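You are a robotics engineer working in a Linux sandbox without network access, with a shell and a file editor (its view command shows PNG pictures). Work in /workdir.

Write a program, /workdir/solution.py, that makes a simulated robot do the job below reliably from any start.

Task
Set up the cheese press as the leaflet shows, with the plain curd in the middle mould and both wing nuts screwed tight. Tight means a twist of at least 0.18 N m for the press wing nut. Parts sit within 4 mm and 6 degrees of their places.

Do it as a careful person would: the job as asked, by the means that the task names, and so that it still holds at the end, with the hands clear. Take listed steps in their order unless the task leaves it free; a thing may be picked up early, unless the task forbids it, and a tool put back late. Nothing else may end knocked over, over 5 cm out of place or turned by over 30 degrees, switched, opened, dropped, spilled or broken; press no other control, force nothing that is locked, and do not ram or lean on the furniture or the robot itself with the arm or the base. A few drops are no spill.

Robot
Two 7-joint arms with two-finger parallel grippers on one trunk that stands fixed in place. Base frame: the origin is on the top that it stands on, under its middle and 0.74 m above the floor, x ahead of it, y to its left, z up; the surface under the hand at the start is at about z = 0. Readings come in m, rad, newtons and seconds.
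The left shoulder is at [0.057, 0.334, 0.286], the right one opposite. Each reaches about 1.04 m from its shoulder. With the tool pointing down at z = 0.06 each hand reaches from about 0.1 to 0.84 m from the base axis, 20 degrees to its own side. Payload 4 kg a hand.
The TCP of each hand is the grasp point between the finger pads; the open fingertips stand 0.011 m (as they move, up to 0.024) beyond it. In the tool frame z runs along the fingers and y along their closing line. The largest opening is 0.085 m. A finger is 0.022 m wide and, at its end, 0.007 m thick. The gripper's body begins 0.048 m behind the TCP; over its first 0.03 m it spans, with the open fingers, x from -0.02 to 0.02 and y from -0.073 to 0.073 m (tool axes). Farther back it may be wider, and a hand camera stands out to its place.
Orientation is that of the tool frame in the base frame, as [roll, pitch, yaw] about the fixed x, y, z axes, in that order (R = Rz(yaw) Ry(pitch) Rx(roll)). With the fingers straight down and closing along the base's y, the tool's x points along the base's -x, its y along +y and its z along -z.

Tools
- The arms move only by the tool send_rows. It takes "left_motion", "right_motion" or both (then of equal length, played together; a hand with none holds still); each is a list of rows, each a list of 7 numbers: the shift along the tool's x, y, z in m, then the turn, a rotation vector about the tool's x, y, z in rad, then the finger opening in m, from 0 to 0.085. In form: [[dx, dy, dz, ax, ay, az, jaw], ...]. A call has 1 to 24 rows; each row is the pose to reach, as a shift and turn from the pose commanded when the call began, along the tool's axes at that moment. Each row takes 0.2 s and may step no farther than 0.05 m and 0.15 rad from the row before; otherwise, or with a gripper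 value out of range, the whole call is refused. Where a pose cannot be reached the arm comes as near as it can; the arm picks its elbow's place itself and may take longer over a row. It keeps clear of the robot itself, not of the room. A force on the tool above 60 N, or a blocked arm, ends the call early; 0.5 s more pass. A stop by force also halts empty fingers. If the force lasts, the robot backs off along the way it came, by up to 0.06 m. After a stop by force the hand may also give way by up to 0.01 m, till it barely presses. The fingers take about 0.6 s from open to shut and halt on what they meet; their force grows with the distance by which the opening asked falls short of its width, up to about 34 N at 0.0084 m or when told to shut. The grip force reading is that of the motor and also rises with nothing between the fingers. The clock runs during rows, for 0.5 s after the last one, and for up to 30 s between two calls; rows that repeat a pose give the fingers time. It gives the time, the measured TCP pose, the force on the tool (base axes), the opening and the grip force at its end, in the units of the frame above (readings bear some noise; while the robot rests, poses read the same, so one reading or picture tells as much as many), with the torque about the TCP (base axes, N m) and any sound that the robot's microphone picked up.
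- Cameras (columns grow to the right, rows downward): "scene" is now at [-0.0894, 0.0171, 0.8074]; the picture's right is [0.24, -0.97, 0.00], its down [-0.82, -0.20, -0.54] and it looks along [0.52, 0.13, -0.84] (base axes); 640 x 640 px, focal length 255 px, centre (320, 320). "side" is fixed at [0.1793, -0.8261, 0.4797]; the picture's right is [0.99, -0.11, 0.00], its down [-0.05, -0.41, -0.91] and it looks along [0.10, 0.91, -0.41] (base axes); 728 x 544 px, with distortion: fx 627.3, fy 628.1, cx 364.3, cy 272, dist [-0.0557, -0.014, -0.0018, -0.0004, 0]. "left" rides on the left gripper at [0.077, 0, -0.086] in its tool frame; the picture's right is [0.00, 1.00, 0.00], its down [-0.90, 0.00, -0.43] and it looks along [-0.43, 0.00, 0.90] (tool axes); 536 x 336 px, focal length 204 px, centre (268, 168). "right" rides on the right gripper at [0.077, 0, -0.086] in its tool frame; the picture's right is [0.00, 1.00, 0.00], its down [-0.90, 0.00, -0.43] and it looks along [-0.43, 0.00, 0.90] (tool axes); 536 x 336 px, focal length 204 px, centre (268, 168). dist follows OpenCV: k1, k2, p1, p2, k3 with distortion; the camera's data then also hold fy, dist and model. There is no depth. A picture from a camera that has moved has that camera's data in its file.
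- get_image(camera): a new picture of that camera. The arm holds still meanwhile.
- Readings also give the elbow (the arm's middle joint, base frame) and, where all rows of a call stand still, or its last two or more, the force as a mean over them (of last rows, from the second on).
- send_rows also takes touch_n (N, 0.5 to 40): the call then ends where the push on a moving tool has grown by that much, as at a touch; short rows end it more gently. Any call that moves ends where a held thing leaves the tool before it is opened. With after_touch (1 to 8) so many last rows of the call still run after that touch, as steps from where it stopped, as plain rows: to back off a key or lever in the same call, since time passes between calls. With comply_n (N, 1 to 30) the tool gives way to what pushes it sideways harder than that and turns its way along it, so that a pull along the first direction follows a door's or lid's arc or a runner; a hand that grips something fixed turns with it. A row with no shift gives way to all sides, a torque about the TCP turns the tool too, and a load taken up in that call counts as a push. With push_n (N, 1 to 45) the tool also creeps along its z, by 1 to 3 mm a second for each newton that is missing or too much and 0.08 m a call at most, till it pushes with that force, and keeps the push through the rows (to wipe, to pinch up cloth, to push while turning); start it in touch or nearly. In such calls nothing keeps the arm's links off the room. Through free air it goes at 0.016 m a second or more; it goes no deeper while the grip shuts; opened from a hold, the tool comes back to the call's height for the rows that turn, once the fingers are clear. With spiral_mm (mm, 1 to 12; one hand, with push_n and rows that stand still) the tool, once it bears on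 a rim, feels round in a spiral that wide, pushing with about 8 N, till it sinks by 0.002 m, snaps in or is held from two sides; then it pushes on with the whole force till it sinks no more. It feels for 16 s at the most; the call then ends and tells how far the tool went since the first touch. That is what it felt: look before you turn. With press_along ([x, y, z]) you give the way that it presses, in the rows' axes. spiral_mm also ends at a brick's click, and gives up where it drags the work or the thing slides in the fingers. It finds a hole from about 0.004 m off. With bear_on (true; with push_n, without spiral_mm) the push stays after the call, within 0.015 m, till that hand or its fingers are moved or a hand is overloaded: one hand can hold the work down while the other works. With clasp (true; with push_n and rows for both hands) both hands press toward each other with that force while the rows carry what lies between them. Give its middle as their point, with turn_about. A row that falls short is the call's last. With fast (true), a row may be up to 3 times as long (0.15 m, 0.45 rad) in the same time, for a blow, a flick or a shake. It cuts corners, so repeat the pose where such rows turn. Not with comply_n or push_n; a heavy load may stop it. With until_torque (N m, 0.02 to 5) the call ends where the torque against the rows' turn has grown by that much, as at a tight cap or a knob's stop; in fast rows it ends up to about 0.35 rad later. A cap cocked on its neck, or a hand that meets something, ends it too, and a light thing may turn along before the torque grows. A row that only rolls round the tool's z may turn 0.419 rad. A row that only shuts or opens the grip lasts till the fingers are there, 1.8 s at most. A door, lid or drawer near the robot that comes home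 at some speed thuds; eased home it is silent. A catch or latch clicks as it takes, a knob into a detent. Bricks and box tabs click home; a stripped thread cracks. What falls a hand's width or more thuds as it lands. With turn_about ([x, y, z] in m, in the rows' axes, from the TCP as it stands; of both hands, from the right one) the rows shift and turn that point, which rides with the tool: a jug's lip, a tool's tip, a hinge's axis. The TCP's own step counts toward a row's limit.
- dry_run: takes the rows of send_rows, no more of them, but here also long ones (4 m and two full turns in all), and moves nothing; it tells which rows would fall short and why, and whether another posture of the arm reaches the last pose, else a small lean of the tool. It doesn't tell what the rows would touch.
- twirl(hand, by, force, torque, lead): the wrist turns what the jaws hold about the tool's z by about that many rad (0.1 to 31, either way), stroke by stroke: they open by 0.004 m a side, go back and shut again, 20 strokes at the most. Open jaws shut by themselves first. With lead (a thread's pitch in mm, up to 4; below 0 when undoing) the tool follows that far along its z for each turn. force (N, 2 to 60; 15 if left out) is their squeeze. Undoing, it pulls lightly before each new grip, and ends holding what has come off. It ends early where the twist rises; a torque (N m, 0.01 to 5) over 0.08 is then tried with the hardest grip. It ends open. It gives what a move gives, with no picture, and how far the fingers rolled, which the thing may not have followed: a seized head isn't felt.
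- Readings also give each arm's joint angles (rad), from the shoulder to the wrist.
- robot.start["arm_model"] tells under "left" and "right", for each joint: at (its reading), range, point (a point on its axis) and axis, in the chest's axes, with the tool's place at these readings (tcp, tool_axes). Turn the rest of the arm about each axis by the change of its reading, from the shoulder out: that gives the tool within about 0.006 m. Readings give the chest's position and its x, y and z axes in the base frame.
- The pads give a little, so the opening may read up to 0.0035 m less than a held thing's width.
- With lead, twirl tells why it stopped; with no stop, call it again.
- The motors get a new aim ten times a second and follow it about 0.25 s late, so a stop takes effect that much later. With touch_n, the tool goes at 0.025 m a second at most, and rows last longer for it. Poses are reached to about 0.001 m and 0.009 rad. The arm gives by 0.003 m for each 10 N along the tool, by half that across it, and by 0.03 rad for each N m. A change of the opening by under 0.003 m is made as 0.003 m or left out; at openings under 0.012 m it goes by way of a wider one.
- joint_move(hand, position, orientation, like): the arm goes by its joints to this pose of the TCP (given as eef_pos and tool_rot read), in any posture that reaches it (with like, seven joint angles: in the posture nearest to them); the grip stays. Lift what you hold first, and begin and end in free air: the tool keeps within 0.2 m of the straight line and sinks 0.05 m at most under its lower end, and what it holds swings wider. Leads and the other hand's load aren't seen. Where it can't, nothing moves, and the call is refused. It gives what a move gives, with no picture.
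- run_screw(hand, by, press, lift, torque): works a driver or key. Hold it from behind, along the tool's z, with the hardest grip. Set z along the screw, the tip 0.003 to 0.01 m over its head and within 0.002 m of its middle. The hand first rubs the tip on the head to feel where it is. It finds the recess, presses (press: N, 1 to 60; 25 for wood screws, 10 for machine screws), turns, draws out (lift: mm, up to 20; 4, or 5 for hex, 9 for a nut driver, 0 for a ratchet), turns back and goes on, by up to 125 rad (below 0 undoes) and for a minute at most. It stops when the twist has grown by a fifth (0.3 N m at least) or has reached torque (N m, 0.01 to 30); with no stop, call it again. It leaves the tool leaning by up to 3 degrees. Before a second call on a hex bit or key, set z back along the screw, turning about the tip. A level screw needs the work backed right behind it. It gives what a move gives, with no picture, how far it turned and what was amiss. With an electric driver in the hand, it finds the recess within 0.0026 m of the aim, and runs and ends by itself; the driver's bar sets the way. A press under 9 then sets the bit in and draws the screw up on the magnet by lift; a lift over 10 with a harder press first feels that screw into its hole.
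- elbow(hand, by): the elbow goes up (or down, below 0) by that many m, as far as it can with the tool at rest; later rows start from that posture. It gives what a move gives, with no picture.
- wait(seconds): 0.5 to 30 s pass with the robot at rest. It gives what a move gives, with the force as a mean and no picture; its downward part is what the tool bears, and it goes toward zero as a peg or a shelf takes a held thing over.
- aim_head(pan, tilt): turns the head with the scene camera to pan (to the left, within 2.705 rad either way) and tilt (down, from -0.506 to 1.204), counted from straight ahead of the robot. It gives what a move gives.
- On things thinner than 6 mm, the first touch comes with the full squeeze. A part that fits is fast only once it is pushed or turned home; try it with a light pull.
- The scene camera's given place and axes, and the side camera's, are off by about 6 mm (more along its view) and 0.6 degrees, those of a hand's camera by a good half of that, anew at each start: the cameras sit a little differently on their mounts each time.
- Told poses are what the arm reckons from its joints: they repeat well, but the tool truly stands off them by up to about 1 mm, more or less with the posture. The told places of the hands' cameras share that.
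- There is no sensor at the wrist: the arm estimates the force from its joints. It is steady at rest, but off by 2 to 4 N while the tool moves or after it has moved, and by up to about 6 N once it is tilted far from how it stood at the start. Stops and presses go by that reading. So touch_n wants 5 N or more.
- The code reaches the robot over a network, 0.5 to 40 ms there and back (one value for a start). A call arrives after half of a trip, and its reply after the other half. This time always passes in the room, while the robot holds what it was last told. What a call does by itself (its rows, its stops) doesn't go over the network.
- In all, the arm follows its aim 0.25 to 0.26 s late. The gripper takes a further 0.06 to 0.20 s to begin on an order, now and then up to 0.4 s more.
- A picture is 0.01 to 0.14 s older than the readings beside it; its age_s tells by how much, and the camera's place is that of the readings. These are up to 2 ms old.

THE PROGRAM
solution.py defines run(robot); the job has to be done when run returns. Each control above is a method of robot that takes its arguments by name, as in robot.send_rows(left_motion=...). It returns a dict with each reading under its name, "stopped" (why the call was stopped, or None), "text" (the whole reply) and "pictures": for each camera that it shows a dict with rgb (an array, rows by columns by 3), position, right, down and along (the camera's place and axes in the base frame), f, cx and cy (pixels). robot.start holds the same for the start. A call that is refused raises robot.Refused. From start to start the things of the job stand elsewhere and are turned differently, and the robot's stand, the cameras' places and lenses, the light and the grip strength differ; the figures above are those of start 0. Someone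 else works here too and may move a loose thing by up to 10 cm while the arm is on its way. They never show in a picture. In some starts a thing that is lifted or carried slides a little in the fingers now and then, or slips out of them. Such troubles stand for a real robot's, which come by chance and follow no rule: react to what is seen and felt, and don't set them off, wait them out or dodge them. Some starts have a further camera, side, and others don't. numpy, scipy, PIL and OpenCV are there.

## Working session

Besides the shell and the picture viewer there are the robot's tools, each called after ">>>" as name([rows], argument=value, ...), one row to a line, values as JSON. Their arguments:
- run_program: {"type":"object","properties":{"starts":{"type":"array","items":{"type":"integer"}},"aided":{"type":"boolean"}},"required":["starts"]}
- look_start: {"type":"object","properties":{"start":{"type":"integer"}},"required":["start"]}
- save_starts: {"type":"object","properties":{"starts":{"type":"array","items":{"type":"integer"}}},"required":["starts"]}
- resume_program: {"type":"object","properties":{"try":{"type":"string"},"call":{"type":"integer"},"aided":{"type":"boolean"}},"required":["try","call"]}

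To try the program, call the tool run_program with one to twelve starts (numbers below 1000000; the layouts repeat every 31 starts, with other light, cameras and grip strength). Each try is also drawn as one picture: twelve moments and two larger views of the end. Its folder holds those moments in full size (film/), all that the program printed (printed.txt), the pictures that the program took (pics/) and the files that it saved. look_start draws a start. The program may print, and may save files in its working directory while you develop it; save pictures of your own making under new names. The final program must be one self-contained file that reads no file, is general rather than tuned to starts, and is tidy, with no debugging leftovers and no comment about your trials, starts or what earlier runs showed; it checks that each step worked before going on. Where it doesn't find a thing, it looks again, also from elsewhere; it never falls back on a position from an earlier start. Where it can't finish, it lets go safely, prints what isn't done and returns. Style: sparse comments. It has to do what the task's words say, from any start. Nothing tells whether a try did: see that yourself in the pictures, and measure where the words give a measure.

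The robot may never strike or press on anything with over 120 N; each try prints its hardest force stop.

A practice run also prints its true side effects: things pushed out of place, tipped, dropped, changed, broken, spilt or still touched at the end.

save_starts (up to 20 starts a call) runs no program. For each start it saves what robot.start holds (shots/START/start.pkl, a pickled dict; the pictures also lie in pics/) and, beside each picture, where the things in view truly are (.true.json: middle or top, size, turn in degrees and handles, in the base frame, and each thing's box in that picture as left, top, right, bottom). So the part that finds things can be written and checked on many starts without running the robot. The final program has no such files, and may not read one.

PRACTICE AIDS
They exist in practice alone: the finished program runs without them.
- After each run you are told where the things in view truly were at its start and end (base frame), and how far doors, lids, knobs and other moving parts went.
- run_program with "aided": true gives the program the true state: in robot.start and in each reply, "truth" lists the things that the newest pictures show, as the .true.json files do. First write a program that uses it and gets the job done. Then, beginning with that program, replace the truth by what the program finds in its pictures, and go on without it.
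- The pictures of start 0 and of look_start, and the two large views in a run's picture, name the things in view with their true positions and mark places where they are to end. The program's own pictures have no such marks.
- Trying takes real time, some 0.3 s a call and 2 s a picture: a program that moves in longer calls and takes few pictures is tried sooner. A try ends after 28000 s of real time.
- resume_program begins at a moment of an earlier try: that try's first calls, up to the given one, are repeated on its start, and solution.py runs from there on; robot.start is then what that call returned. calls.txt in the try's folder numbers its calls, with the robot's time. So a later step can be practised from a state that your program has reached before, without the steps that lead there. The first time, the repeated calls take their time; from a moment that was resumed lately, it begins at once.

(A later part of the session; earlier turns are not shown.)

View /workdir/runs/060_start3069/film.png

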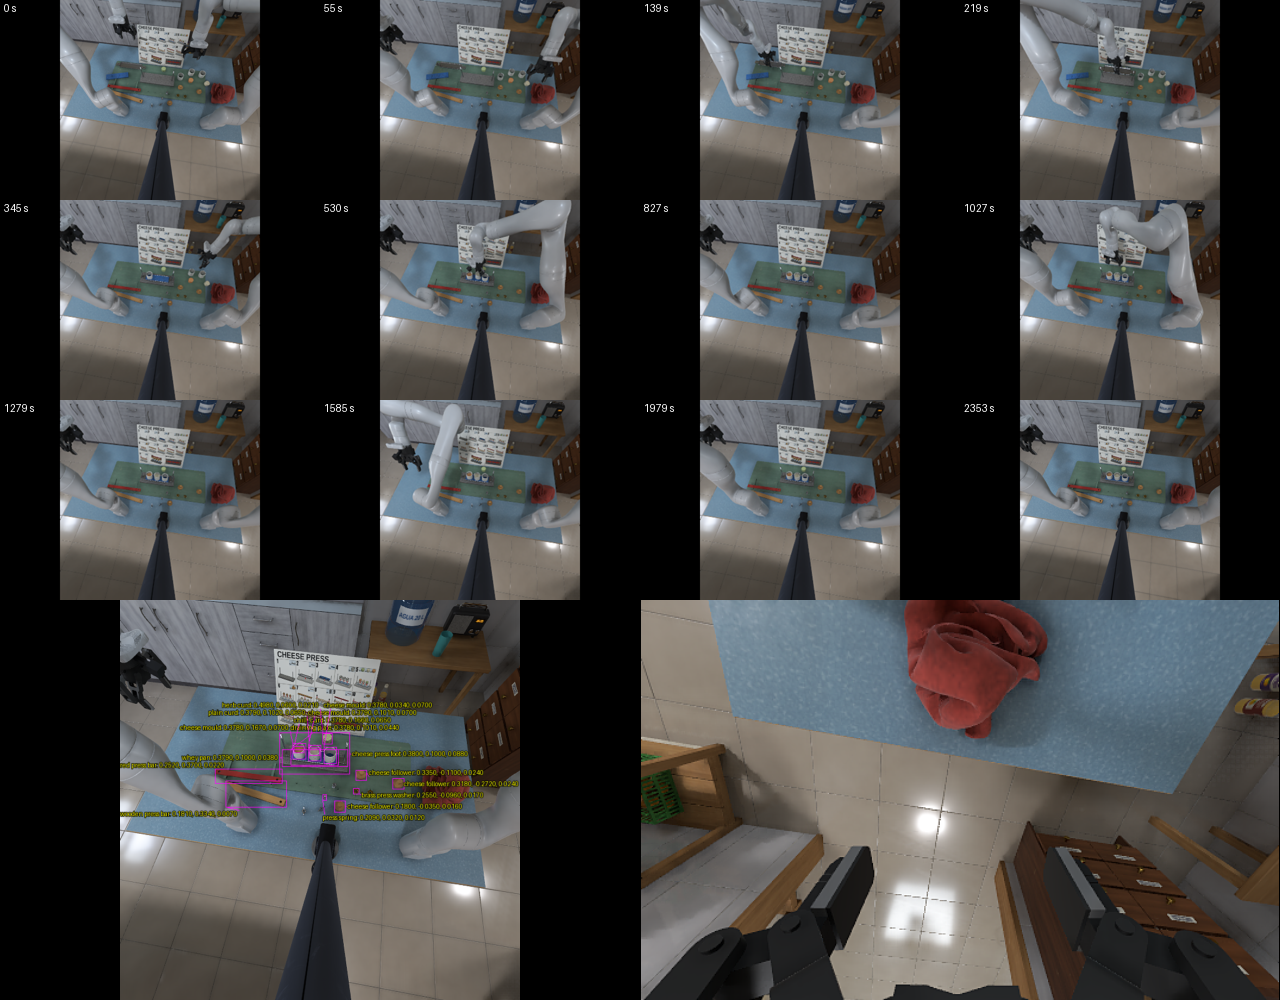

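View /workdir/runs/060_start3076/film.png

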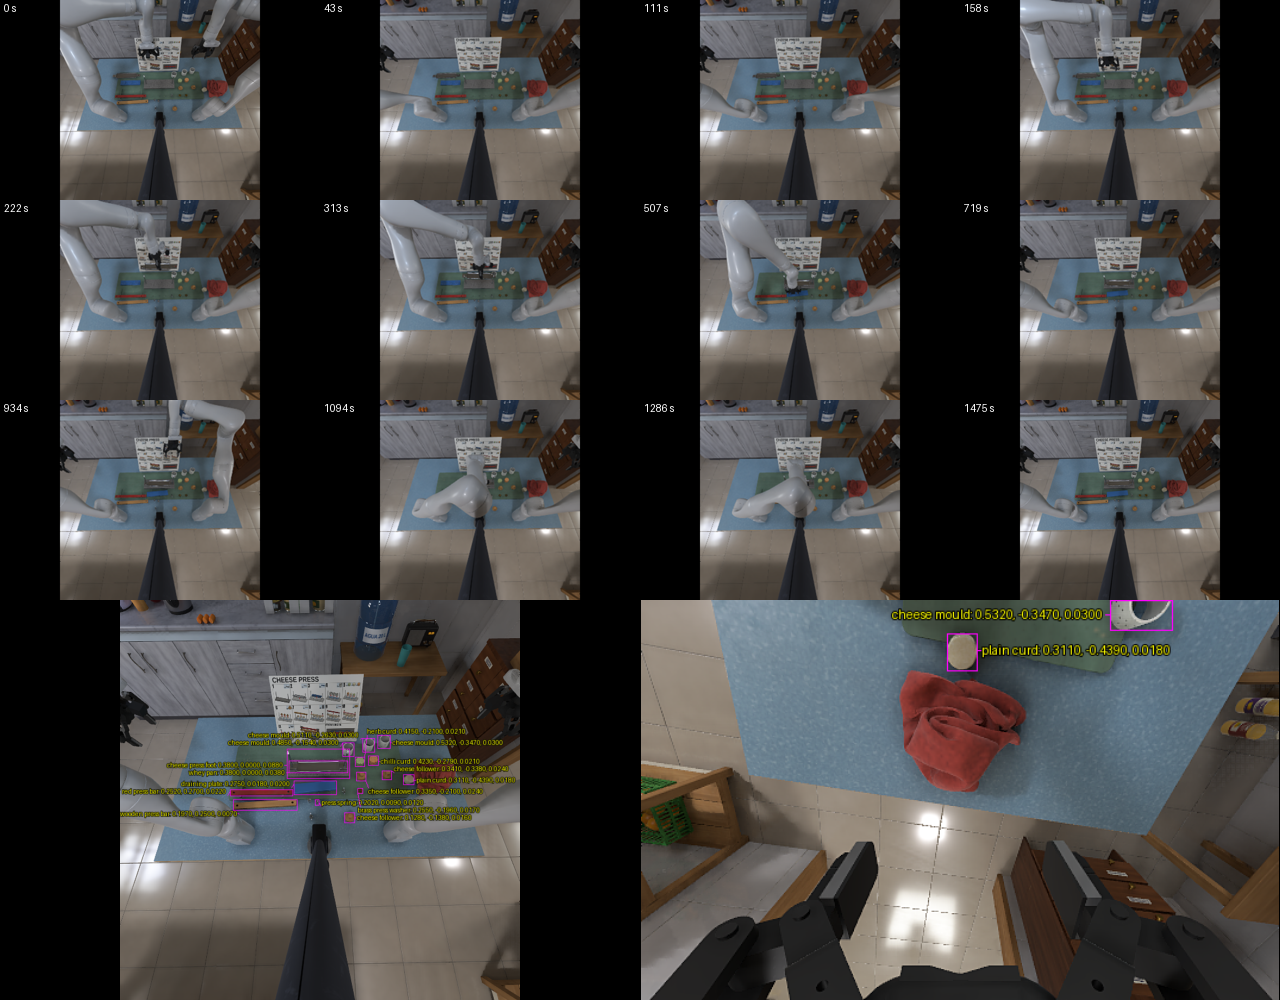

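```bash
cd /workdir && ls dev/x_*; cat dev/x_stop*.py; ls runs/060_start3069/pics | head -8; ls runs/060_start3076/pics | wc -l; cat dev/show.py
```

```text
dev/x_curd.py
dev/x_dev.py
dev/x_drop.py
dev/x_elbow.py
dev/x_fall.py
dev/x_flip.py
dev/x_fric.py
dev/x_jam.py
dev/x_jaw.py
dev/x_knock.py
dev/x_nut.py
dev/x_shift.py
dev/x_stop.py
dev/x_stop2.py
dev/x_stop3.py
dev/x_survey.py
dev/x_survey2.py


_CAP = 1100
_try = Job.try_seat
def try_seat(job, seat):
    if seat.kind is MOULD: raise SystemExit
    return _try(job, seat)
Job.try_seat = try_seat


_CAP = 800
_try = Job.try_seat
ONCE = []
def try_seat(job, seat):
    if seat.kind is MOULD: raise SystemExit
    if not ONCE:
        ONCE.append(1)
        t = [t for t in job.loose if t.kind is PLATE][0]
        t.pose, t.score = Pose((0.363, 0.393, 0.011), turn(88 * DEG * Z)) * Pose(Z * 0.012, turn(np.pi * X)), 0.6
    return _try(job, seat)
Job.try_seat = try_seat


_CAP = 1100
_try = Job.try_seat
def try_seat(job, seat):
    if seat.kind is SPRING: raise SystemExit
    return _try(job, seat)
Job.try_seat = try_seat
000_left.json
000_left.png
000_right.json
000_right.png
000_scene.json
000_scene.png
000_side.json
000_side.png
308
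# show.py start[,start] pattern [r k cols]
from dev.lib import *
import re
r,k,cols=(list(map(int,sys.argv[3:]))+[50,3,5][len(sys.argv[3:]):])
ims=[]
for st in sys.argv[1].split(','):
    d,S=snaps(st)
    for s in S:
        if re.search(sys.argv[2],'%s %d'%(s['name'],s['call'])):
            v,items=load_snap(d,s); sh,p=items[-1]
            ims.append(overlay(v,items if not os.environ.get('RAW') else [],p(sh.middle) if r else None,r,k,'%s %s %d'%(st[-5:],s['name'],s['call'])))
print(len(ims)); save(grid(ims[:40],cols))
```

```bash
cd /workdir && grep -v '#D$' dev/p6_job.py | sed -n 1,330p
```

```text
# ---------------------------------------------------------------- the job

CRUISE, STEEP = 0.235, 37 * DEG
LOOKOUTS = [(0.46, 0.36, 15), (0.46, 0.11, 15), (0.26, 0.08, 30), (0.28, 0.30, 30)]
MORE_LOOKOUTS = [(0.17, 0.12, 35), (0.36, 0.2, 20), (0.5, 0.25, 10), (0.4, 0.5, 20), (0.24, 0.52, 30), (0.38, -0.03, 20)]
SPINS = np.arange(24) * 15 * DEG
NUT_SEAT, PITCH, NARROW = 151.5, 1.5 * MM, 0.004

# The leaflet's steps: the part, the number of the earlier part that carries it (0 is the foot), and in that one's frame
# the place along it, the height of the seat and the height at which the two begin to engage (mm).
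STEPS = ([(PAN, 0, 0, FOOT_TOP, ROD_TOP), (PLATE, 1, 0, 4, 11)]
         + [(MOULD, 2, x, 12, 16) for x in (BOSS_X, 0, -BOSS_X)]
         + [(CHILLI, 3, 0, 4, 43), (PLAIN, 4, 0, 4, 43), (HERB, 5, 0, 4, 43)]
         + [(FOLLOWER, mould, 0, 30, 43) for mould in (3, 4, 5)]
         + [(kind, 0, x, z, ROD_TOP) for kind, z in ((WOOD_BAR, 101.5), (SPRING, 115.5), (RED_BAR, 139.5), (WASHER, 147.5), (NUT, NUT_SEAT))
            for x in ((0,) if kind.long else (ROD_X, -ROD_X))])


def grasp(kind, hold, spin, width=None):
    """The tool's pose in the frame of the part."""
    lean, height, aside = hold
    R = down(spin, lean * DEG)
    tips = Z * (height + 11 * abs(np.sin(lean * DEG))) * MM - turn(spin * Z) @ X * aside * MM
    return Pose(tips - tip((width or HOLDS[kind][0]) * MM) * R[:, 2], R)


def opening(width):
    return min(OPEN, width + (0.006 if width < 0.018 else 0.014))


def spins(kind):
    return SPINS if kind.round else (0, np.pi)


def upright_tool(place, tips, yaw, jaw):
    return Pose(np.r_[place[:2], tips + tip(jaw)], down(yaw))


def aloft(tool, height=CRUISE):
    """The pose over the tool; a great lean is cut to one that the wrist allows on any heading."""
    lean = np.pi - tool.tilt
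    if lean > STEEP:
        tool = tool.turned(turn_of(turn_onto(tool.R[:, 2], -Z)) * (1 - 20 * DEG / lean))
    return tool + Z * max(0, height - tool.p[2])


def arc(level, tool, kind, angles):
    """The tool's poses as it raises a long part by one end, so many degrees from the level pose, while the other end stays."""
    way = np.sign(level.inv(tool.p)[0]) * level.R[:, 0]
    axis, end = np.cross(way, Z), level.p - way * kind.shape.size[0] / 2
    return [tool.turned(axis * a, end) + Z * kind.height * max(0, -np.cos(a)) for a in np.array(angles) * DEG]


def right_way_up(thing):
    if thing.kind.two_way and thing.pose.R[2, 2] < 0:
        thing.pose = thing.pose * Pose(Z * thing.kind.height, turn(np.pi * X))
    return thing


class Seat:
    """Where a part belongs: on a base thing, at x and z (mm) in its frame; it begins to engage at the height mouth."""

    def __init__(self, kind, base, x, z, mouth):
        self.kind, self.base, self.offset, self.depth = kind, base, np.array([x, 0, z]) * MM, (mouth - z) * MM
        self.on_rod = base.kind is FOOT

    def pose(self, base=None):
        base = base or self.base.pose
        return Pose(base(self.offset), turn(base.yaw * Z))


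class Job:
    def __init__(self, robot):
        self.arms = [Arm(robot, 'left'), Arm(robot, 'right')]
        self.loose, self.fitted, self.failed, self.turners = [], [], [], []
        self.room = self.foot = self.lost = self.upset = None
        self.regrips = self.searches = 0

    # ------------------------------------------------------------ getting about

    def clearance(self, points, but=()):
        return min(0.03, self.room.distance(points), *(t.distance(points) for t in self.loose + self.fitted if t not in but))

    def screens(self, thing):
        return [(t.shape, t.pose) for t in self.loose + self.fitted
                if t is not thing and t.distance(thing.pose(thing.shape.corners)) < 0.029]

    def single_out(self, thing, view):
        return view.apart_from(t for t in self.loose + self.fitted if t is not thing and t.kind not in SMALL_STEEL)

    def outline(self, arm, tool, jaw=None):
        points = gripper_points(round(max(arm.width, jaw or 0), 2))
        if arm.held:
            points = np.vstack([points] + [arm.grip(part[0]) for part in arm.held.shape.fixed])
        return tool(points)

    def make_way(self, arm):
        for other in self.arms:
            if other.wound_up and not other.held or other is not arm and np.linalg.norm(other.tool.p - other.home.p) > 0.05:
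                self.park(other)

    def travel(self, arm, target, jaw=None):
        self.make_way(arm)
        self.cross(arm, target, jaw)

    def park(self, arm):
        if arm.wound_up:
            with contextlib.suppress(Trouble):
                arm.rise(max(0.01, 0.3 - arm.tool.p[2]))
            if arm.tool.p[2] > 0.24:
                arm.unwind(arm.home)
        self.cross(arm, arm.home, None if arm.held else OPEN)
        if arm.wound_up:
            arm.unwind(arm.home)

    def cross(self, arm, target, jaw):
        if np.linalg.norm(arm.aim.R - target.R) > 0.3:
            for tool in (arm.aim, target):
                if np.pi - tool.tilt > STEEP:
                    self.hop(arm, self.lowest_over(aloft(tool, 0.12), self.outline(arm, Pose(), jaw), 0.01, [arm.held]), jaw)
        self.hop(arm, target, jaw)

    def hop(self, arm, target, jaw):
        """Up, across and down, no higher than the things on the way call for."""
        start, points = arm.aim, self.outline(arm, Pose(), jaw)
        shares = np.linspace(0, 1, 8 + int(np.linalg.norm(target.p - start.p) / 0.015))
        for floor in np.arange(0.062, 0.21, 0.012) if self.room else [0.2]:
            a, b = (p + Z * max(0, floor - p(points)[:, 2].min()) for p in (start, target))
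            laps = arm.laps(a, b, arm.joints[6]) if len(shares) > 14 or np.linalg.norm(a.R - b.R) > 0.5 else 0
            gaps = [self.clearance(p(points), [arm.held]) for p in between(a, b, shares, laps)] if self.room else [0]
            if min(gaps) > max(0.005, min(0.014, gaps[0] - 0.002, gaps[-1] - 0.002)):
                break
        if a.p[2] > start.p[2] + 0.002:
            arm.rise(a.p[2] - start.p[2])
        try:
            arm.go(b, jaw, laps=laps)
        except Short:
            if np.linalg.norm(arm.tool.p - a.p) < 0.01 and a.p[0] < 0.25:  # held up by the robot itself
                arm.step_out()
            raise
        if b.p[2] > target.p[2] + 0.002:
            if self.lowest_over(target, points, 2 * MM, [arm.held]) is target:
                arm.go(target)
            elif arm.blocked(target):
                raise Trouble(f'the {arm.name} hand met something on its way down')

    def lowest_over(self, tool, points, gap, but=()):
        """The tool pose, or as near to it as the points (tool frame) can come from above and keep the gap to all things."""
        things = [t for t in self.loose + self.fitted if t not in but]
        for z in np.arange(0.2 - tool(points)[:, 2].min(), -0.008, -0.008).clip(0):
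            if any(t.distance(tool(points) + Z * z) < gap for t in things):
                return tool + Z * (z + 0.008)
        return tool

    # ------------------------------------------------------------ looking round

    def look_from(self, arm, lookouts):
        views = []
        for x, y, lean in lookouts:
            R = down(0, lean * DEG)
            self.travel(arm, Pose(np.array([x, y * arm.side, 0.345]) - R @ CAMERA.p, R), OPEN)
            views.append(arm.look())
        return views

    def look_closely(self, arm, tool, top, end_above=True):
        """Pictures from above the tool pose and from beside that place."""
        above = tool + Z * (max(0.068, top + 0.03) - tool(pad(OPEN, 1).corners)[:, 2].min())
        ahead, left, hand = unit(-tool.R[:, 0] * (1, 1, 0)), unit(tool.R[:, 1] * (1, 1, 0)), gripper_points(OPEN)
        aside = max((above + 0.02 * Z + a * ahead + b * left for a in (0.045, 0, -0.03) for b in (0.045, -0.045)),
                    key=lambda p: min(self.clearance(p(hand)), 0.012) + min(arm.ease(p), 0.2) / 10)
        views = []
        for pose in (aside, above) if end_above else (above, aside):
            with contextlib.suppress(Short) if pose is aside else contextlib.nullcontext():
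                self.travel(arm, self.lowest_over(pose, hand, 5 * MM), OPEN)
            views.append(arm.look())
        return views

    def begin(self):
        for arm in self.arms:
            x, y, z = arm.tool.p
            arm.go(Pose((min(x, 0.4), y, max(z, 0.34)), arm.tool.R), OPEN)
        for arm in self.arms:
            arm.unwind(arm.home)
        views = []
        for arm in self.arms:
            own = []
            for lookouts in (LOOKOUTS, MORE_LOOKOUTS):
                own += self.look_from(arm, lookouts)
                arm.white = board_white(own)
                for view in own:
                    view.set_white(arm.white)
                found = detect([FOOT], own, [], Room(own), 1.4)
                if found:
                    break
            else:
                raise Trouble('the foot of the press is not in sight')
            foot = found[0].pose
            for back, yaw in ((0.05, 90), (0.09, 180)):
                self.travel(arm, Pose((foot.p[0] - back, foot.p[1], CRUISE), down(arm.side * yaw * DEG)), OPEN)
                own.append(arm.look())
            arm.mount = calibrate(own, foot)
            for view in own:
                view.set_mount(arm.mount)
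            views += own
        self.room = Room(views)
        self.foot = locate([FOOT], foot.p, foot.yaw, views, self.room, 15)
        level = Pose(np.r_[self.foot.pose.p[:2], BOARD_TOP], turn(self.foot.pose.yaw % np.pi * Z))
        self.foot.pose = fit(FOOT.shape, level, views, (1, 1, 0.01), (0.001, 0.001, 1))
        self.fitted, self.room.foot = [self.foot], self.foot
        self.take_stock(views)

    def take_stock(self, views):
        kinds = [t.kind for t in self.loose + self.fitted]
        wanted = [kind for kind in KINDS for _ in range(kind.count - kinds.count(kind))]
        if set(wanted) & set(SMALL_STEEL):
            wanted += self.alike(NUT)
        self.loose += [right_way_up(t) for t in detect(wanted, views, self.loose + self.fitted, self.room)]

    def find_foot(self, views):
        """Measures the foot anew; if it has been moved, what is fitted has moved with it."""
        old, screens = self.foot.pose, [(t.shape, t.pose) for t in self.fitted[1:]]
        for reach, step, turns in ((15, 1.5, np.arange(-8, 8.1, 0.8)), (90, 2, np.arange(-36, 37))):
            new = search(FOOT.shape, [old.turned(a * DEG * Z) for a in turns], views, lattice(reach, step), 1, screens)[0][1]
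            new = fit(FOOT.shape, new, views, (1, 1, 0.01), (0.001, 0.001, 1), screens=screens)
            a, b = (scores(FOOT.shape, pose, views, lattice(1.4, 0.7), 0, screens, most=300).max() for pose in (old, new))
            if max(a, b) > 0.5:
                break
        if b > a + 0.08:
            for thing in self.fitted:
                thing.pose = new * old.inv * thing.pose

    def lose(self, arm, thing):
        self.loose.remove(thing)
        self.lost, self.upset = thing, arm

    def review(self, arm):
        """After a mishap: sees whether the press has moved, and looks for a part that is lost."""
        x, y, _ = self.foot.pose.p
        views = self.look_from(arm, [(x - 0.06, (y + aside) * arm.side, 15) for aside in (0.07, -0.07)])
        self.find_foot(views)
        lost, self.lost, self.upset = self.lost, None, None
        if lost:
            self.seek(lost, views)
        if WOOD_BAR not in [t.kind for t in self.fitted]:
            for mould in [t for t in self.fitted if t.kind is MOULD and t.drags < 3]:
                self.mend(arm, mould, views)

    def overlook(self, thing):
        """The arm and the tool pose for a close look at the part; near the press, with the camera on the open side."""
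        away = min(((thing.middle - stand.axis) * (1, 1, 0) for stand in self.room.stands), key=np.linalg.norm)
        place = thing.middle + unit(away) * max(0, 0.14 - np.linalg.norm(away))
        tools = [upright_tool(place, np.clip(place[2] + 0.03, 0.068, 0.2), yaw, OPEN) for yaw in SPINS]
        if self.foot.distance(thing.middle * (1, 1, 0) + Z * 0.02 + Cylinder.ring(8) * 0.04) < 0.029:
            tools = [tool + Z * (0.2 - tool.p[2]) for tool in tools if tool.R[:, 0] @ self.outward(thing.middle) > 0.8]
        return self.easiest(tools, OPEN)

    def seek(self, lost, views):
        """Looks from close by round the place where a part was last or may be; returns whether it is found."""
        kind, others, close = lost.kind, self.loose + self.fitted, []
        with contextlib.suppress(Short):
            close = self.look_closely(*self.overlook(lost), min(0.17, lost.middle[2]))
        lost.score = judge(kind, lost.pose, close, self.screens(lost))
        found = retrace(lost, close + views, others, self.room) + detect(self.alike(kind), close + views, others, self.room)
        found = [t for t in found if t.kind is kind] or found or ([lost] if lost.score > 0.3 else [])
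        if found:
            thing = right_way_up(max(found, key=lambda t: t.score - np.linalg.norm(t.middle - lost.middle)))
            thing.misses, thing.drags = lost.misses, lost.drags
            self.loose.append(thing)
        return bool(found)

    def mend(self, arm, mould, views):
        """Puts a mould right if it has been knocked off its boss."""
        home, load = mould.seat.pose(), [t for t in self.fitted[1:] if mould in (t, t.seat.base)]
        shifts = np.vstack([lattice(20, 1.25) + Z * z * MM for z in (0, 2, 4)])
        merits = scores(MOULD.shape, home, views, shifts, 0, [(t.shape, t.pose) for t in self.fitted[:3]], most=200)
        on_boss = merits[np.linalg.norm(shifts[:, :2], axis=1) < 3.3 * MM].max()
        if on_boss < 0.3 and merits.max() < 0.45 and load == [mould]:
            self.upset, mould.drags = arm, mould.drags + 1
            self.refit(mould)
        elif merits.max() > max(0.35, 1.08 * on_boss):
            self.upset, mould.drags = arm, mould.drags + 1
            mould.pose = fit(MOULD.shape, home + shifts[merits.argmax()], views, 1, 0.01, (2, 1.5, 1.25))
            self.reseat(mould, load)

    def refit(self, mould):
        """Finds an empty mould that has tipped over and sets it on its boss afresh."""
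        index, self.lost = self.fitted.index(mould), Thing(MOULD, mould.pose)
        self.fitted.remove(mould)
        try:
            thing = self.insist(lambda: self.try_seat(mould.seat), 'a mould has tipped over', 8)
            self.loose.remove(thing)
            mould.pose = thing.pose
        finally:
            self.fitted.insert(index, mould)

    def reseat(self, mould, load):
        """Slides a mould back onto its boss, with what it holds."""
        jaw, shift = opening(0.052), (mould.seat.pose().p - mould.pose.p) * (1, 1, 0)
        arm, tool = self.easiest([mould.pose * grasp(MOULD, (0, 22, 0), spin) for spin in SPINS], jaw, load)
        self.travel(arm, tool + Z * 0.05, jaw)
        for thing in load:
            thing.pose = thing.seat.pose()
        if not arm.blocked(tool):
            arm.set_jaw(0.047)
            arm.go(arm.aim + Z * 0.004)
            arm.blocked(arm.aim + shift, 0.01)
            arm.feel(arm.aim + Z * -0.009, 0.006, 6)
            arm.wriggle(arm.aim + Z * MM, 0.004, 1.5 * MM, 8)
            arm.set_jaw(jaw)
        arm.rise(0.05)

    def alike(self, kind):
        return lookalikes(kind, [step[0] for step in STEPS[len(self.fitted) - 1:]])

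    def candidates(self, kind):
        """Only a close look, or the count, tells a spring from a wing nut."""
        return [t for t in self.loose if t.kind is kind or kind in self.alike(t.kind) and (not t.inspected or self.alike(kind) == [kind])]

    def choose(self, seat):
        """The part to take next; while there is none, it looks the table over afresh and from more places."""
        kind, views = seat.kind, []
        for lookouts in (LOOKOUTS, MORE_LOOKOUTS):
            if any(t.kind is kind for t in self.loose) or views and self.candidates(kind):
                break
            views += [v for arm in self.arms for v in self.look_from(arm, lookouts)]
            self.loose = [t for t in self.loose if (t.inspected or t.kind not in SMALL_STEEL)
                          and judge(t.kind, t.pose, nearest(views, t.middle), self.screens(t)) > 0.25]
            self.take_stock(views)
```

```bash
cd /workdir && grep -v '#D$' dev/p6_job.py | sed -n 330,640p
```

```text
            self.take_stock(views)
        if not self.candidates(kind):
            hunches = [t.pose for t in detect(self.alike(kind) * 2, views, self.loose + self.fitted, self.room, 0.35)]
            nooks = [self.foot.pose * Pose((x, 0, 0.05)) for x in (0, 0.1, -0.1)]
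            self.searches += 1
            if not any(self.seek(Thing(kind, pose), views) for pose in hunches[:3] + nooks):
                raise Trouble(f'no {kind.name} is in sight')
        return min(self.candidates(kind), key=lambda t: 2 * (t.kind is not kind) + (t.pose.tilt > FALLEN) + (t.score < 0.36)
                   + np.linalg.norm(t.middle - seat.pose().p) - 1.5 * self.over_press(t.middle))

    def inspect(self, arm, thing, tool):
        """Measures the part anew from above the tool pose that will take it."""
        bottom, top = np.sort(thing.pose(thing.shape.corners)[:, 2])[[0, -1]]
        views, screens = [self.single_out(thing, v) for v in self.look_closely(arm, tool, top)], self.screens(thing)
        floor = 0 if thing.kind.long else self.room.level(thing.middle + 0.025 * Cylinder.ring(8)).min()
        heights = HEIGHTS + max(bottom, floor) - 0.008 if max(bottom, floor) > 0.024 else HEIGHTS[HEIGHTS > floor - MM]
        for reach, turns in ((10, [0]), (20, range(-21, 22, 7) if thing.kind.long else [0])):
            seen = max((right_way_up(locate(self.alike(thing.kind), thing.middle, thing.pose.yaw + a * DEG, views, self.room, reach,
                                            screens, heights)) for a in turns), key=lambda t: t.score)
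            if seen.score > (0.6 if seen.kind.long else 0.38) and ends_show(seen.kind, seen.pose, views, screens):
                break
        seen.pose = upturned(seen.kind, seen.pose, views, screens) or seen.pose
        self.bring_to_rest(seen, views, screens)
        seen.pose = min((seen.pose * Pose(R=turn(s * Z)) for s in spins(seen.kind)), key=lambda p: np.linalg.norm(p.R - thing.pose.R))
        seen.inspected, seen.misses, seen.drags = True, thing.misses, thing.drags
        self.loose[self.loose.index(thing)] = seen
        self.check_there(arm, seen, views[-1], ends_show(seen.kind, seen.pose, views, screens))
        return seen

    def bring_to_rest(self, thing, views, screens):
        """Refines the pose of a part that is level or has fallen, knowing what it rests on."""
        pose, level = thing.pose, thing.pose.tilt < 2 * DEG
        if level or pose.tilt > FALLEN:
            pose = Pose(pose.p, turn_onto(pose.R[:, 2], Z) @ pose.R) if level else pose
            gap = pose(thing.shape.corners)[:, 2].min() - np.median(self.room.level(pose(thing.shape.core)))
            rests = -(6.5 if thing.kind.long else 4) * MM < gap < (2.5 if level else 4) * MM
            thing.pose = fit(thing.shape, pose + Z * -gap * rests, views, (1, 1, 0.15 if rests else 1),
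                             (0.01, 0.01, 2) if level else 1.5, screens=screens)

    def check_there(self, arm, thing, view, sure=True):
        score = sure * judge(thing.kind, thing.pose, [view], self.screens(thing))
        if score < (max(0.15, 0.4 * thing.score) if thing.kind in (WASHER, *SMALL_STEEL) else max(0.22, 0.5 * thing.score)):
            if self.over_press(thing.middle, 0.06) and thing.misses < 2:
                thing.misses += 1
                self.lose(arm, thing)
            else:
                self.loose.remove(thing)
            raise Trouble(f'the {thing.kind.name} is no longer there')

    # ------------------------------------------------------------ planning

    def strain(self, arm, tool, jaw, but=()):
        """What it costs to have the tool there: little where the arm is at ease and the hand is clear of things."""
        ease = min(arm.ease(tool), arm.ease(tool + Z * 0.07))
        if ease < 0:
            return np.inf
        points = tool(gripper_points(round(jaw, 3)))
        if points[:, 2].min() < -0.5 * MM:
            return np.inf
        room = min(self.clearance(points + Z * z, but) for z in (0, 0.015, 0.035))
        room = min(room, self.room.distance(tool(gripper_points(round(max(0, jaw - 0.007), 3)))))
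        memory = sum(12 * (a is arm) * np.exp(-np.sum((tool.R - p.R) ** 2) * 4 - np.sum((tool.p - p.p) ** 2) / 0.002)
                     + 8 * (abs(tool.R[:, 1] @ p.R[:, 1]) > 0.9) * np.exp(-np.sum((tool(0.02 * Z) - p(0.02 * Z)) ** 2) / 0.0003)
                     for a, p in self.failed)
        return (12 * max(0, 0.35 - ease) + 6 * np.clip(0.3 - arm.ease(aloft(tool)), 0, 1) + max(0, 3 - room / (4 * MM)) ** 2
                + 30 * (room < 0) + 2 * np.linalg.norm(tool.p - arm.shoulder) + memory)

    def jaw_for(self, thing, tool, width):
        """The opening for taking a part: less than usual where a finger would land on something."""
        jaw = opening(width)
        return jaw if self.clearance(tool(gripper_points(round(jaw, 3))), [thing]) > 2 * MM else min(jaw, width + 0.008)

    def grasp_strain(self, arm, thing, tool, width):
        jaw = self.jaw_for(thing, tool, width)
        return self.strain(arm, tool, jaw, [thing]) + 4 * (jaw < opening(width))

    def release_height(self, tool, jaw):
        """How far above its seat a part must be let go for the fingers to stay clear."""
        points = tool(gripper_points(round(jaw, 3)))
        return next((z for z in np.arange(0, 0.04, 0.5 * MM) if all(t.distance(points + Z * z) > 1.3 * MM for t in self.fitted[1:])), 0.04)

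    def seatings(self, arm, seat, held_at):
        """Cost, turn and last joint's angle for each way round that a part held like this can be seated."""
        kind, found = seat.kind, []
        for spin in SPINS if kind is NUT else spins(kind):
            tool = seat.pose() * Pose(R=turn(spin * Z)) * held_at
            if not kind.long and seat.on_rod:
                tool = tool + Z * (seat.depth + 0.02)
            elif not seat.on_rod:
                tool = tool + Z * max(0.006, seat.depth + 0.01 - HOLDS[kind][1][0][1] * MM)
            cost, roll = self.strain(arm, tool, HOLDS[kind][0] * MM + 0.008, [arm.held]), arm.posture(tool)[6]
            found.append((cost + (kind is NUT) * 2 * abs(roll * arm.side + 2.2), spin, roll))
        return found

    def feasible(self, arm, *tools):
        """Whether the arm gets to these tool poses in turn, by way of the air above them."""
        self.make_way(arm)
        stops = [pose for tool in tools for pose in (aloft(tool), tool, aloft(tool))]
        return arm.reaches([aloft(arm.aim)] + stops[:-1])

    def best(self, options):
        """The cheapest of the options (cost, arm, tool poses, ...); one that the arm would fall short of costs more."""
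        options = sorted(options, key=lambda o: o[0])
        for cost, arm, tools, *rest in options[:14]:
            if cost < options[0][0] + 30 and cost < 60 and self.feasible(arm, *tools):
                return cost, arm, tools, *rest
        return options[0][0] + 30, *options[0][1:]

    def easiest(self, tools, jaw, but=()):
        _, arm, (tool,) = self.best([(self.strain(arm, tool, jaw, but), arm, (tool,)) for arm in self.arms for tool in tools])
        return arm, tool

    def plan(self, thing, seat):
        """Cost, arm, tool poses for taking and for seating, and turn at the seat."""
        kind, found = thing.kind, []
        for arm, (rank, hold) in itertools.product(self.arms, enumerate(HOLDS[kind][1])):
            ends = self.seatings(arm, seat, grasp(kind, hold, 0))
            for spin in spins(kind):
                tool = thing.pose * grasp(kind, hold, spin)
                if kind is WASHER and hold[1] < 0 and abs(tool.R[:, 1] @ self.foot.pose.R[:, 0]) < 0.985:
                    continue  # the fingers would land on the rails that it lies on
                cost, roll = self.grasp_strain(arm, thing, tool, HOLDS[kind][0] * MM), arm.posture(tool)[6]
                end_cost, end_spin = min((c + 0.2 * abs(r - roll), s) for c, s, r in ends)
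                over_seat = aloft(seat.pose() * Pose(R=turn(end_spin * Z)) * grasp(kind, hold, 0))
                found.append((cost + end_cost + 0.7 * rank + 0.1 * abs(abs(roll) - 1.5), arm, (tool, over_seat), end_spin - spin))
        return self.best(found)

    def shift_grasps(self, thing):
        """Cost, arm, tool pose and width of each way to take a part only to move it, with the turn that rights it."""
        kind, pose = thing.kind, thing.pose
        fallen, floor = pose.tilt > FALLEN and not kind.long, self.room.level(thing.middle) + 0.6 * MM
        axis = unit(np.cross(pose.R[:, 2], Z)) if FALLEN < pose.tilt < 170 * DEG else pose.R[:, 1]
        if kind is NUT and pose.tilt > 150 * DEG:
            axis = unit(pose.R[:, 0] * (1, 1, 0)) * np.copysign(1, pose.R[:, 0] @ axis)
        holds = [(WING_TIPS, axis)] if kind is NUT and fallen else [(SHIFT_HOLDS[kind], axis)] + [(WING_TIPS, pose.R[:, 0])] * (kind is NUT)
        holds = [(width * MM, np.array([x, 0, z]) * MM, line) for (width, z, places), line in holds for x in places]
        leans = np.array([0, -15, 15, -35, 35, 55][:3 if kind is NUT and fallen else 6]) * DEG
        safe = np.arctan2(kind.shape.size[1], kind.height) - 18 * DEG
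        for arm, spin, lean, (width, place, line) in itertools.product(self.arms, (0, np.pi) if fallen else spins(kind), leans, holds):
            R, point = down(np.arctan2(line[1], line[0]) - np.pi / 2 + spin, lean), pose(place)
            if kind is NUT and fallen:
                point[2] += 1.5 * MM - abs(pose.R[2, 0]) * width / 2
            # A part that lies low is taken near the lower corner of the leaning fingertips.
            sine, cosine, depth = abs(np.sin(lean)), np.cos(lean), point[2] - floor
            corner = np.clip(0.011 - (depth - 4 * MM * cosine) / sine, 0, 0.006) if lean else 0
            beyond = min(4 * MM, (depth - (0.011 - corner) * sine) / cosine)
            aside = np.sign(R[2, 0]) * corner * R[:, 0]
            if kind is NUT and aside @ pose.R[:, 2] < 0:
                continue  # the lower wing would wedge under the fingertip
            tool = Pose(point + (beyond - tip(width)) * R[:, 2] + aside, R)
            cost = self.grasp_strain(arm, thing, tool, width) + abs(lean) + 6 * max(0, 2 - beyond / MM)
            cost += 50 * abs(place[0]) * kind.long + 2 * (line is not axis)
            turns = lean + np.array([40, 25]) * DEG if spin else np.array([68, 55, 40]) * DEG - lean
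            for angle in set(turns.clip(0, pose.tilt)) if fallen else (0,):
                left = fallen * (pose.tilt - angle)
                yield cost + 3 * left + np.clip(40 * (left - safe), 0, 20 if kind is NUT else 12), arm, tool, width, axis * angle

    def free_spots(self, thing):
        """Cost and place of the spots on the board where the part could be set down, the best first."""
        spots = [p for p in self.room.spots if self.clearance(p + Z * 0.01 + Cylinder.ring(8) * 0.02, [thing]) > 0.029]
        spots = [(np.linalg.norm(p - thing.middle) + 8 * (0.03 - self.foot.distance(p + Z * 0.01 + Cylinder.ring(8) * 0.055)), p)
                 for p in spots if np.linalg.norm(p - thing.middle) > 0.03]
        return sorted(spots, key=lambda spot: spot[0])

    def plan_shift(self, thing):
        """Cost, arm, tool poses for taking and for setting down, and width, to stand a part up or get it to a free place."""
        kind, pose, spots, found = thing.kind, thing.pose, self.free_spots(thing), [(np.inf, None, (None, None), 0)]
        yaws = np.arange(0, 2, 1 if kind.long else 0.25) * np.pi + (self.foot.pose.yaw - pose.yaw) * kind.long
        for cost, arm, tool, width, righting in sorted(self.shift_grasps(thing), key=lambda g: g[0])[:12]:
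            part, ends = pose.turned(righting) if pose.tilt > FALLEN else Pose(pose.p, turn(pose.yaw * Z)), []
            for (far, spot), yaw in itertools.product(spots[:12:1 if kind.long else 3], yaws):
                end = part.turned(yaw * Z)
                end = end + (spot - end(kind.shape.middle)) * (1, 1, 0)
                low = np.vstack([end(kind.shape.corners), (end * pose.inv * tool)(pad(width, 1).corners)])[:, 2].min()
                end = end + Z * (spot[2] - low)
                if cost < 60 and self.clearance(end(np.vstack([kind.shape.corners, kind.shape.core])), [thing]) > 0.008:
                    last = end * pose.inv * tool
                    strain = self.strain(arm, last + Z * MM, opening(width), [thing])
                    ends.append((cost + strain + 3 * far + 0.3 * np.linalg.norm(last.R - tool.R), arm, (tool, last), width))
            found += sorted(ends, key=lambda e: e[0])[:1]
        return self.best(found)

    def plan_turn_over(self, thing):
        """The arm, the tool's arcs up and down, and the pose in which the part comes to lie; None if there is no way."""
        kind, (width, reach), found = thing.kind, END_HOLDS[thing.kind], []
        flip, jaw, body = Pose(Z * kind.height, turn(np.pi * X)), opening(width * MM), np.vstack([kind.shape.corners, kind.shape.core])
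        spots = [spot for _, spot in self.free_spots(thing)] + [np.r_[thing.middle[:2], BOARD_TOP]]
        places = [Pose(spot, turn((self.foot.pose.yaw + yaw) * Z)) for spot in spots for yaw in SPINS[::2]]
        places = [(200 * (0.03 - self.clearance(p(body * (1.15, 1, 1)), [thing])), p) for p in places if self.room.level(p(body)).all()]
        for arm, spin, lean in itertools.product(self.arms, spins(kind), (55, 45, 35, 20, -20, -35)):
            held_at, ends = flip * grasp(kind, (lean, 1, -np.sign(lean) * reach), spin, width), []
            up = arc(thing.pose * flip, thing.pose * held_at, kind, range(0, 76, 5))
            cost = max(self.strain(arm, tool, jaw, [thing]) for tool in up[::5])
            for (crowding, place), last in itertools.product(places, (45, 60, 70)):
                if cost < 30 and crowding < 4.5:
                    over = arc(place, place * held_at, kind, range(105, last - 1, -5))
                    strain = self.strain(arm, over[-1], jaw, [thing])
                    strain = max(strain, self.strain(arm, over[0], jaw, [thing])) if strain < 30 else strain
                    ends.append((cost + crowding + strain + last / 10 + np.linalg.norm(over[0].R - up[-1].R), arm, up, over, place))
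            found += sorted(ends, key=lambda e: e[0])[:2]
        for cost, arm, up, over, place in sorted(found, key=lambda f: f[0]):
            self.make_way(arm)
            if cost < 40 and arm.reaches([aloft(arm.aim), aloft(up[0]), *up[::5], over[0], over[-1]]):
                return arm, up, over, place
        return None

    def hindrance(self, thing, shift):
        """The cost of a level shift: low if it leaves room round the part and over it, high if the part would run into something."""
        points = thing.pose(np.vstack([part[0] for part in thing.shape.fixed])) + Z * 1.5 * MM
        waist = points[np.linalg.norm(points - thing.middle, axis=1) < 0.06]
        over = thing.middle + np.vstack([Cylinder.ring(8) * r + Z * z for r in (0.015, 0.04) for z in (0.08, 0.1, 0.125)])
        gaps = [self.clearance(points + share * shift, [thing]) for share in np.linspace(0, 1, 6)]
        falls = (self.room.level(thing.middle + 1.3 * shift) > 0) != (self.room.level(thing.middle) > 0)
        if falls or min(gaps) < min(gaps[0], 0.003) - MM:
            return 99
        return sum(300 * (0.03 - self.clearance(p + shift, [thing])) for p in (waist, over)) + 60 * np.linalg.norm(shift)

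    def slides(self, thing):
        """Cost, tool pose, opening and level shift for each way to drag a long part, or to push or pinch a small one."""
        kind, middle, corners, out = thing.kind, thing.middle, thing.pose(thing.shape.corners), self.outward(thing.middle)
        for way in Cylinder.ring(16) @ self.foot.pose.R.T:
            cost, length = min((self.hindrance(thing, way * length), length) for length in (0.025, 0.045, 0.07))
            heading = np.arctan2(way[1], way[0])
            if cost < 99 and kind.long:
                for yaw in SPINS[::3]:
                    yield cost, upright_tool(middle, middle[2] + kind.height / 2, yaw, NARROW), NARROW, way * length
            if cost == 99 or kind.long:
                continue
            for pinch, spin, lean, aside in itertools.product(range(1 + (kind in SMALL_STEEL)), (0, np.pi), (0, 25, 40), (0, 0.005)):
                R = turn(lean * DEG * np.cross(Z, way if pinch else out)) @ down(heading + spin)
                across = (corners - middle) @ R[:, 1]
                jaw = round(opening(np.ptp(across)), 3) if pinch else NARROW
                hand = gripper_points(jaw) @ R.T
                lowest = hand[hand[:, 2] < hand[:, 2].min() + MM].mean(0)
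                if pinch:
                    place = middle + R[:, 1] * (across.max() + across.min()) / 2 + way * (aside + lean / 8 * MM)
                else:
                    front = (hand[hand[:, 2] < lowest[2] + np.ptp(corners[:, 2])] - lowest) @ way
                    place = middle + out * aside - way * (((middle - corners) @ way).max() + front.max() + 0.003)
                floor = max(self.room.level(middle), min(BOARD_TOP, self.room.level(place + 0.018 * Cylinder.ring(12)).max()))
                tool = Pose(np.r_[place[:2], floor + 1.2 * MM] - lowest, R)
                yield cost + 3 * pinch + lean / 10 + aside / 0.003, tool, jaw, way * length

    def plan_slide(self, thing):
        return self.best([(np.inf, None, (None, None), 0)]
                         + [(cost + max(self.strain(arm, t, jaw, [thing]) for t in (tool, tool + shift)), arm, (tool, tool + shift), jaw)
                            for cost, tool, jaw, shift in self.slides(thing) for arm in self.arms])

    # ------------------------------------------------------------ picking up

    def take(self, arm, thing, held_at, width, lift=True):
        kind, tool, corners = thing.kind, thing.pose * held_at, thing.pose(thing.shape.corners)
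        up, jaw = thing.pose.R[:, 2] if thing.pose.tilt < FALLEN else Z, self.jaw_for(thing, tool, width)
        if not arm.reaches([tool]):
            raise Trouble(f'the {kind.name} is out of reach this way')
        thing.misses += 1
        tips = (tool(pad(jaw, 1).corners) @ up).min()
        near = tool + up * ((corners @ up).max() + 0.007 - tips)
        arm.go(near + Z * max(0, arm.aim.p[2] - near.p[2] - 0.01), jaw)
        blocked = arm.blocked(near)
        self.check_there(arm, thing, arm.look())
        flat = kind is WASHER and corners[:, 2].max() < self.room.level(thing.middle) + 0.0045
        if blocked or arm.blocked(tool + Z * -0.004 * flat, 0.008 if flat else 0.015):
            if (arm.tool.p - tool.p) @ up > 2.5 * MM + max(0, (corners @ up).min() - tips):
                raise Trouble(f'the fingers met something beside the {kind.name}')
            arm.rise(0.8 * MM if flat else 1.2 * MM)
        if kind in CURDS:
            taken = arm.grasp_softly(width)
        else:
            arm.set_jaw(width - (5 if kind in (MOULD, PLATE) else 9) * MM)
            taken = abs(arm.width - width + MM) < 2.8 * MM and arm.grips()
        if not taken:
            arm.set_jaw(max(jaw, arm.width + 0.005))
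            raise Trouble(f'the fingers missed the {kind.name}')
        arm.held, arm.grip = thing, held_at.inv + (arm.tool.inv * thing.pose)(held_at.p) * (1, 0, 1)
        self.failed.pop()
        thing.misses, arm.taken_at = 0, arm.tool
        if self.over_press(thing.middle):
            self.draw_out(arm)
        elif lift:
            arm.go(arm.aim + up * 0.025, step=0.015)

    def approach(self, arm, thing, tool):
        self.failed.append((arm, tool))
        return self.inspect(arm, thing, tool)

    def pick(self, arm, thing, held_at):
        width = HOLDS[thing.kind][0] * MM
        seen = self.approach(arm, thing, thing.pose * held_at)
        before, now = (self.grasp_strain(arm, seen, t.pose * held_at, width) for t in (thing, seen))
        if seen.kind is not thing.kind or seen.pose.tilt > FALLEN or now > before + 4:
            self.failed.pop()
            raise Trouble(f'the {thing.kind.name} lies otherwise than it seemed')
        self.take(arm, seen, held_at, width)

    def shift(self, thing, neighbours=True):
        """Stands a fallen part up, or gets one that is hard to take to a free place."""
        kind, fallen = thing.kind, thing.pose.tilt > FALLEN
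        for looked in (False, True):
            cost, arm, (tool, last), width = self.plan_shift(thing)
            slides_left = 7 if cost > 60 else thing.misses + (1 if kind.long else 4)
            awkward = cost > (28 if kind.long else 40) and thing.drags < slides_left
            if awkward and looked and self.slide(thing):
                return None
            if awkward and not looked:
                arm, tool = self.overlook(thing)
            elif cost > 60:
                break
            elif looked:
                self.failed.append((arm, tool))
                self.travel(arm, tool + Z * 0.06, opening(width))
```

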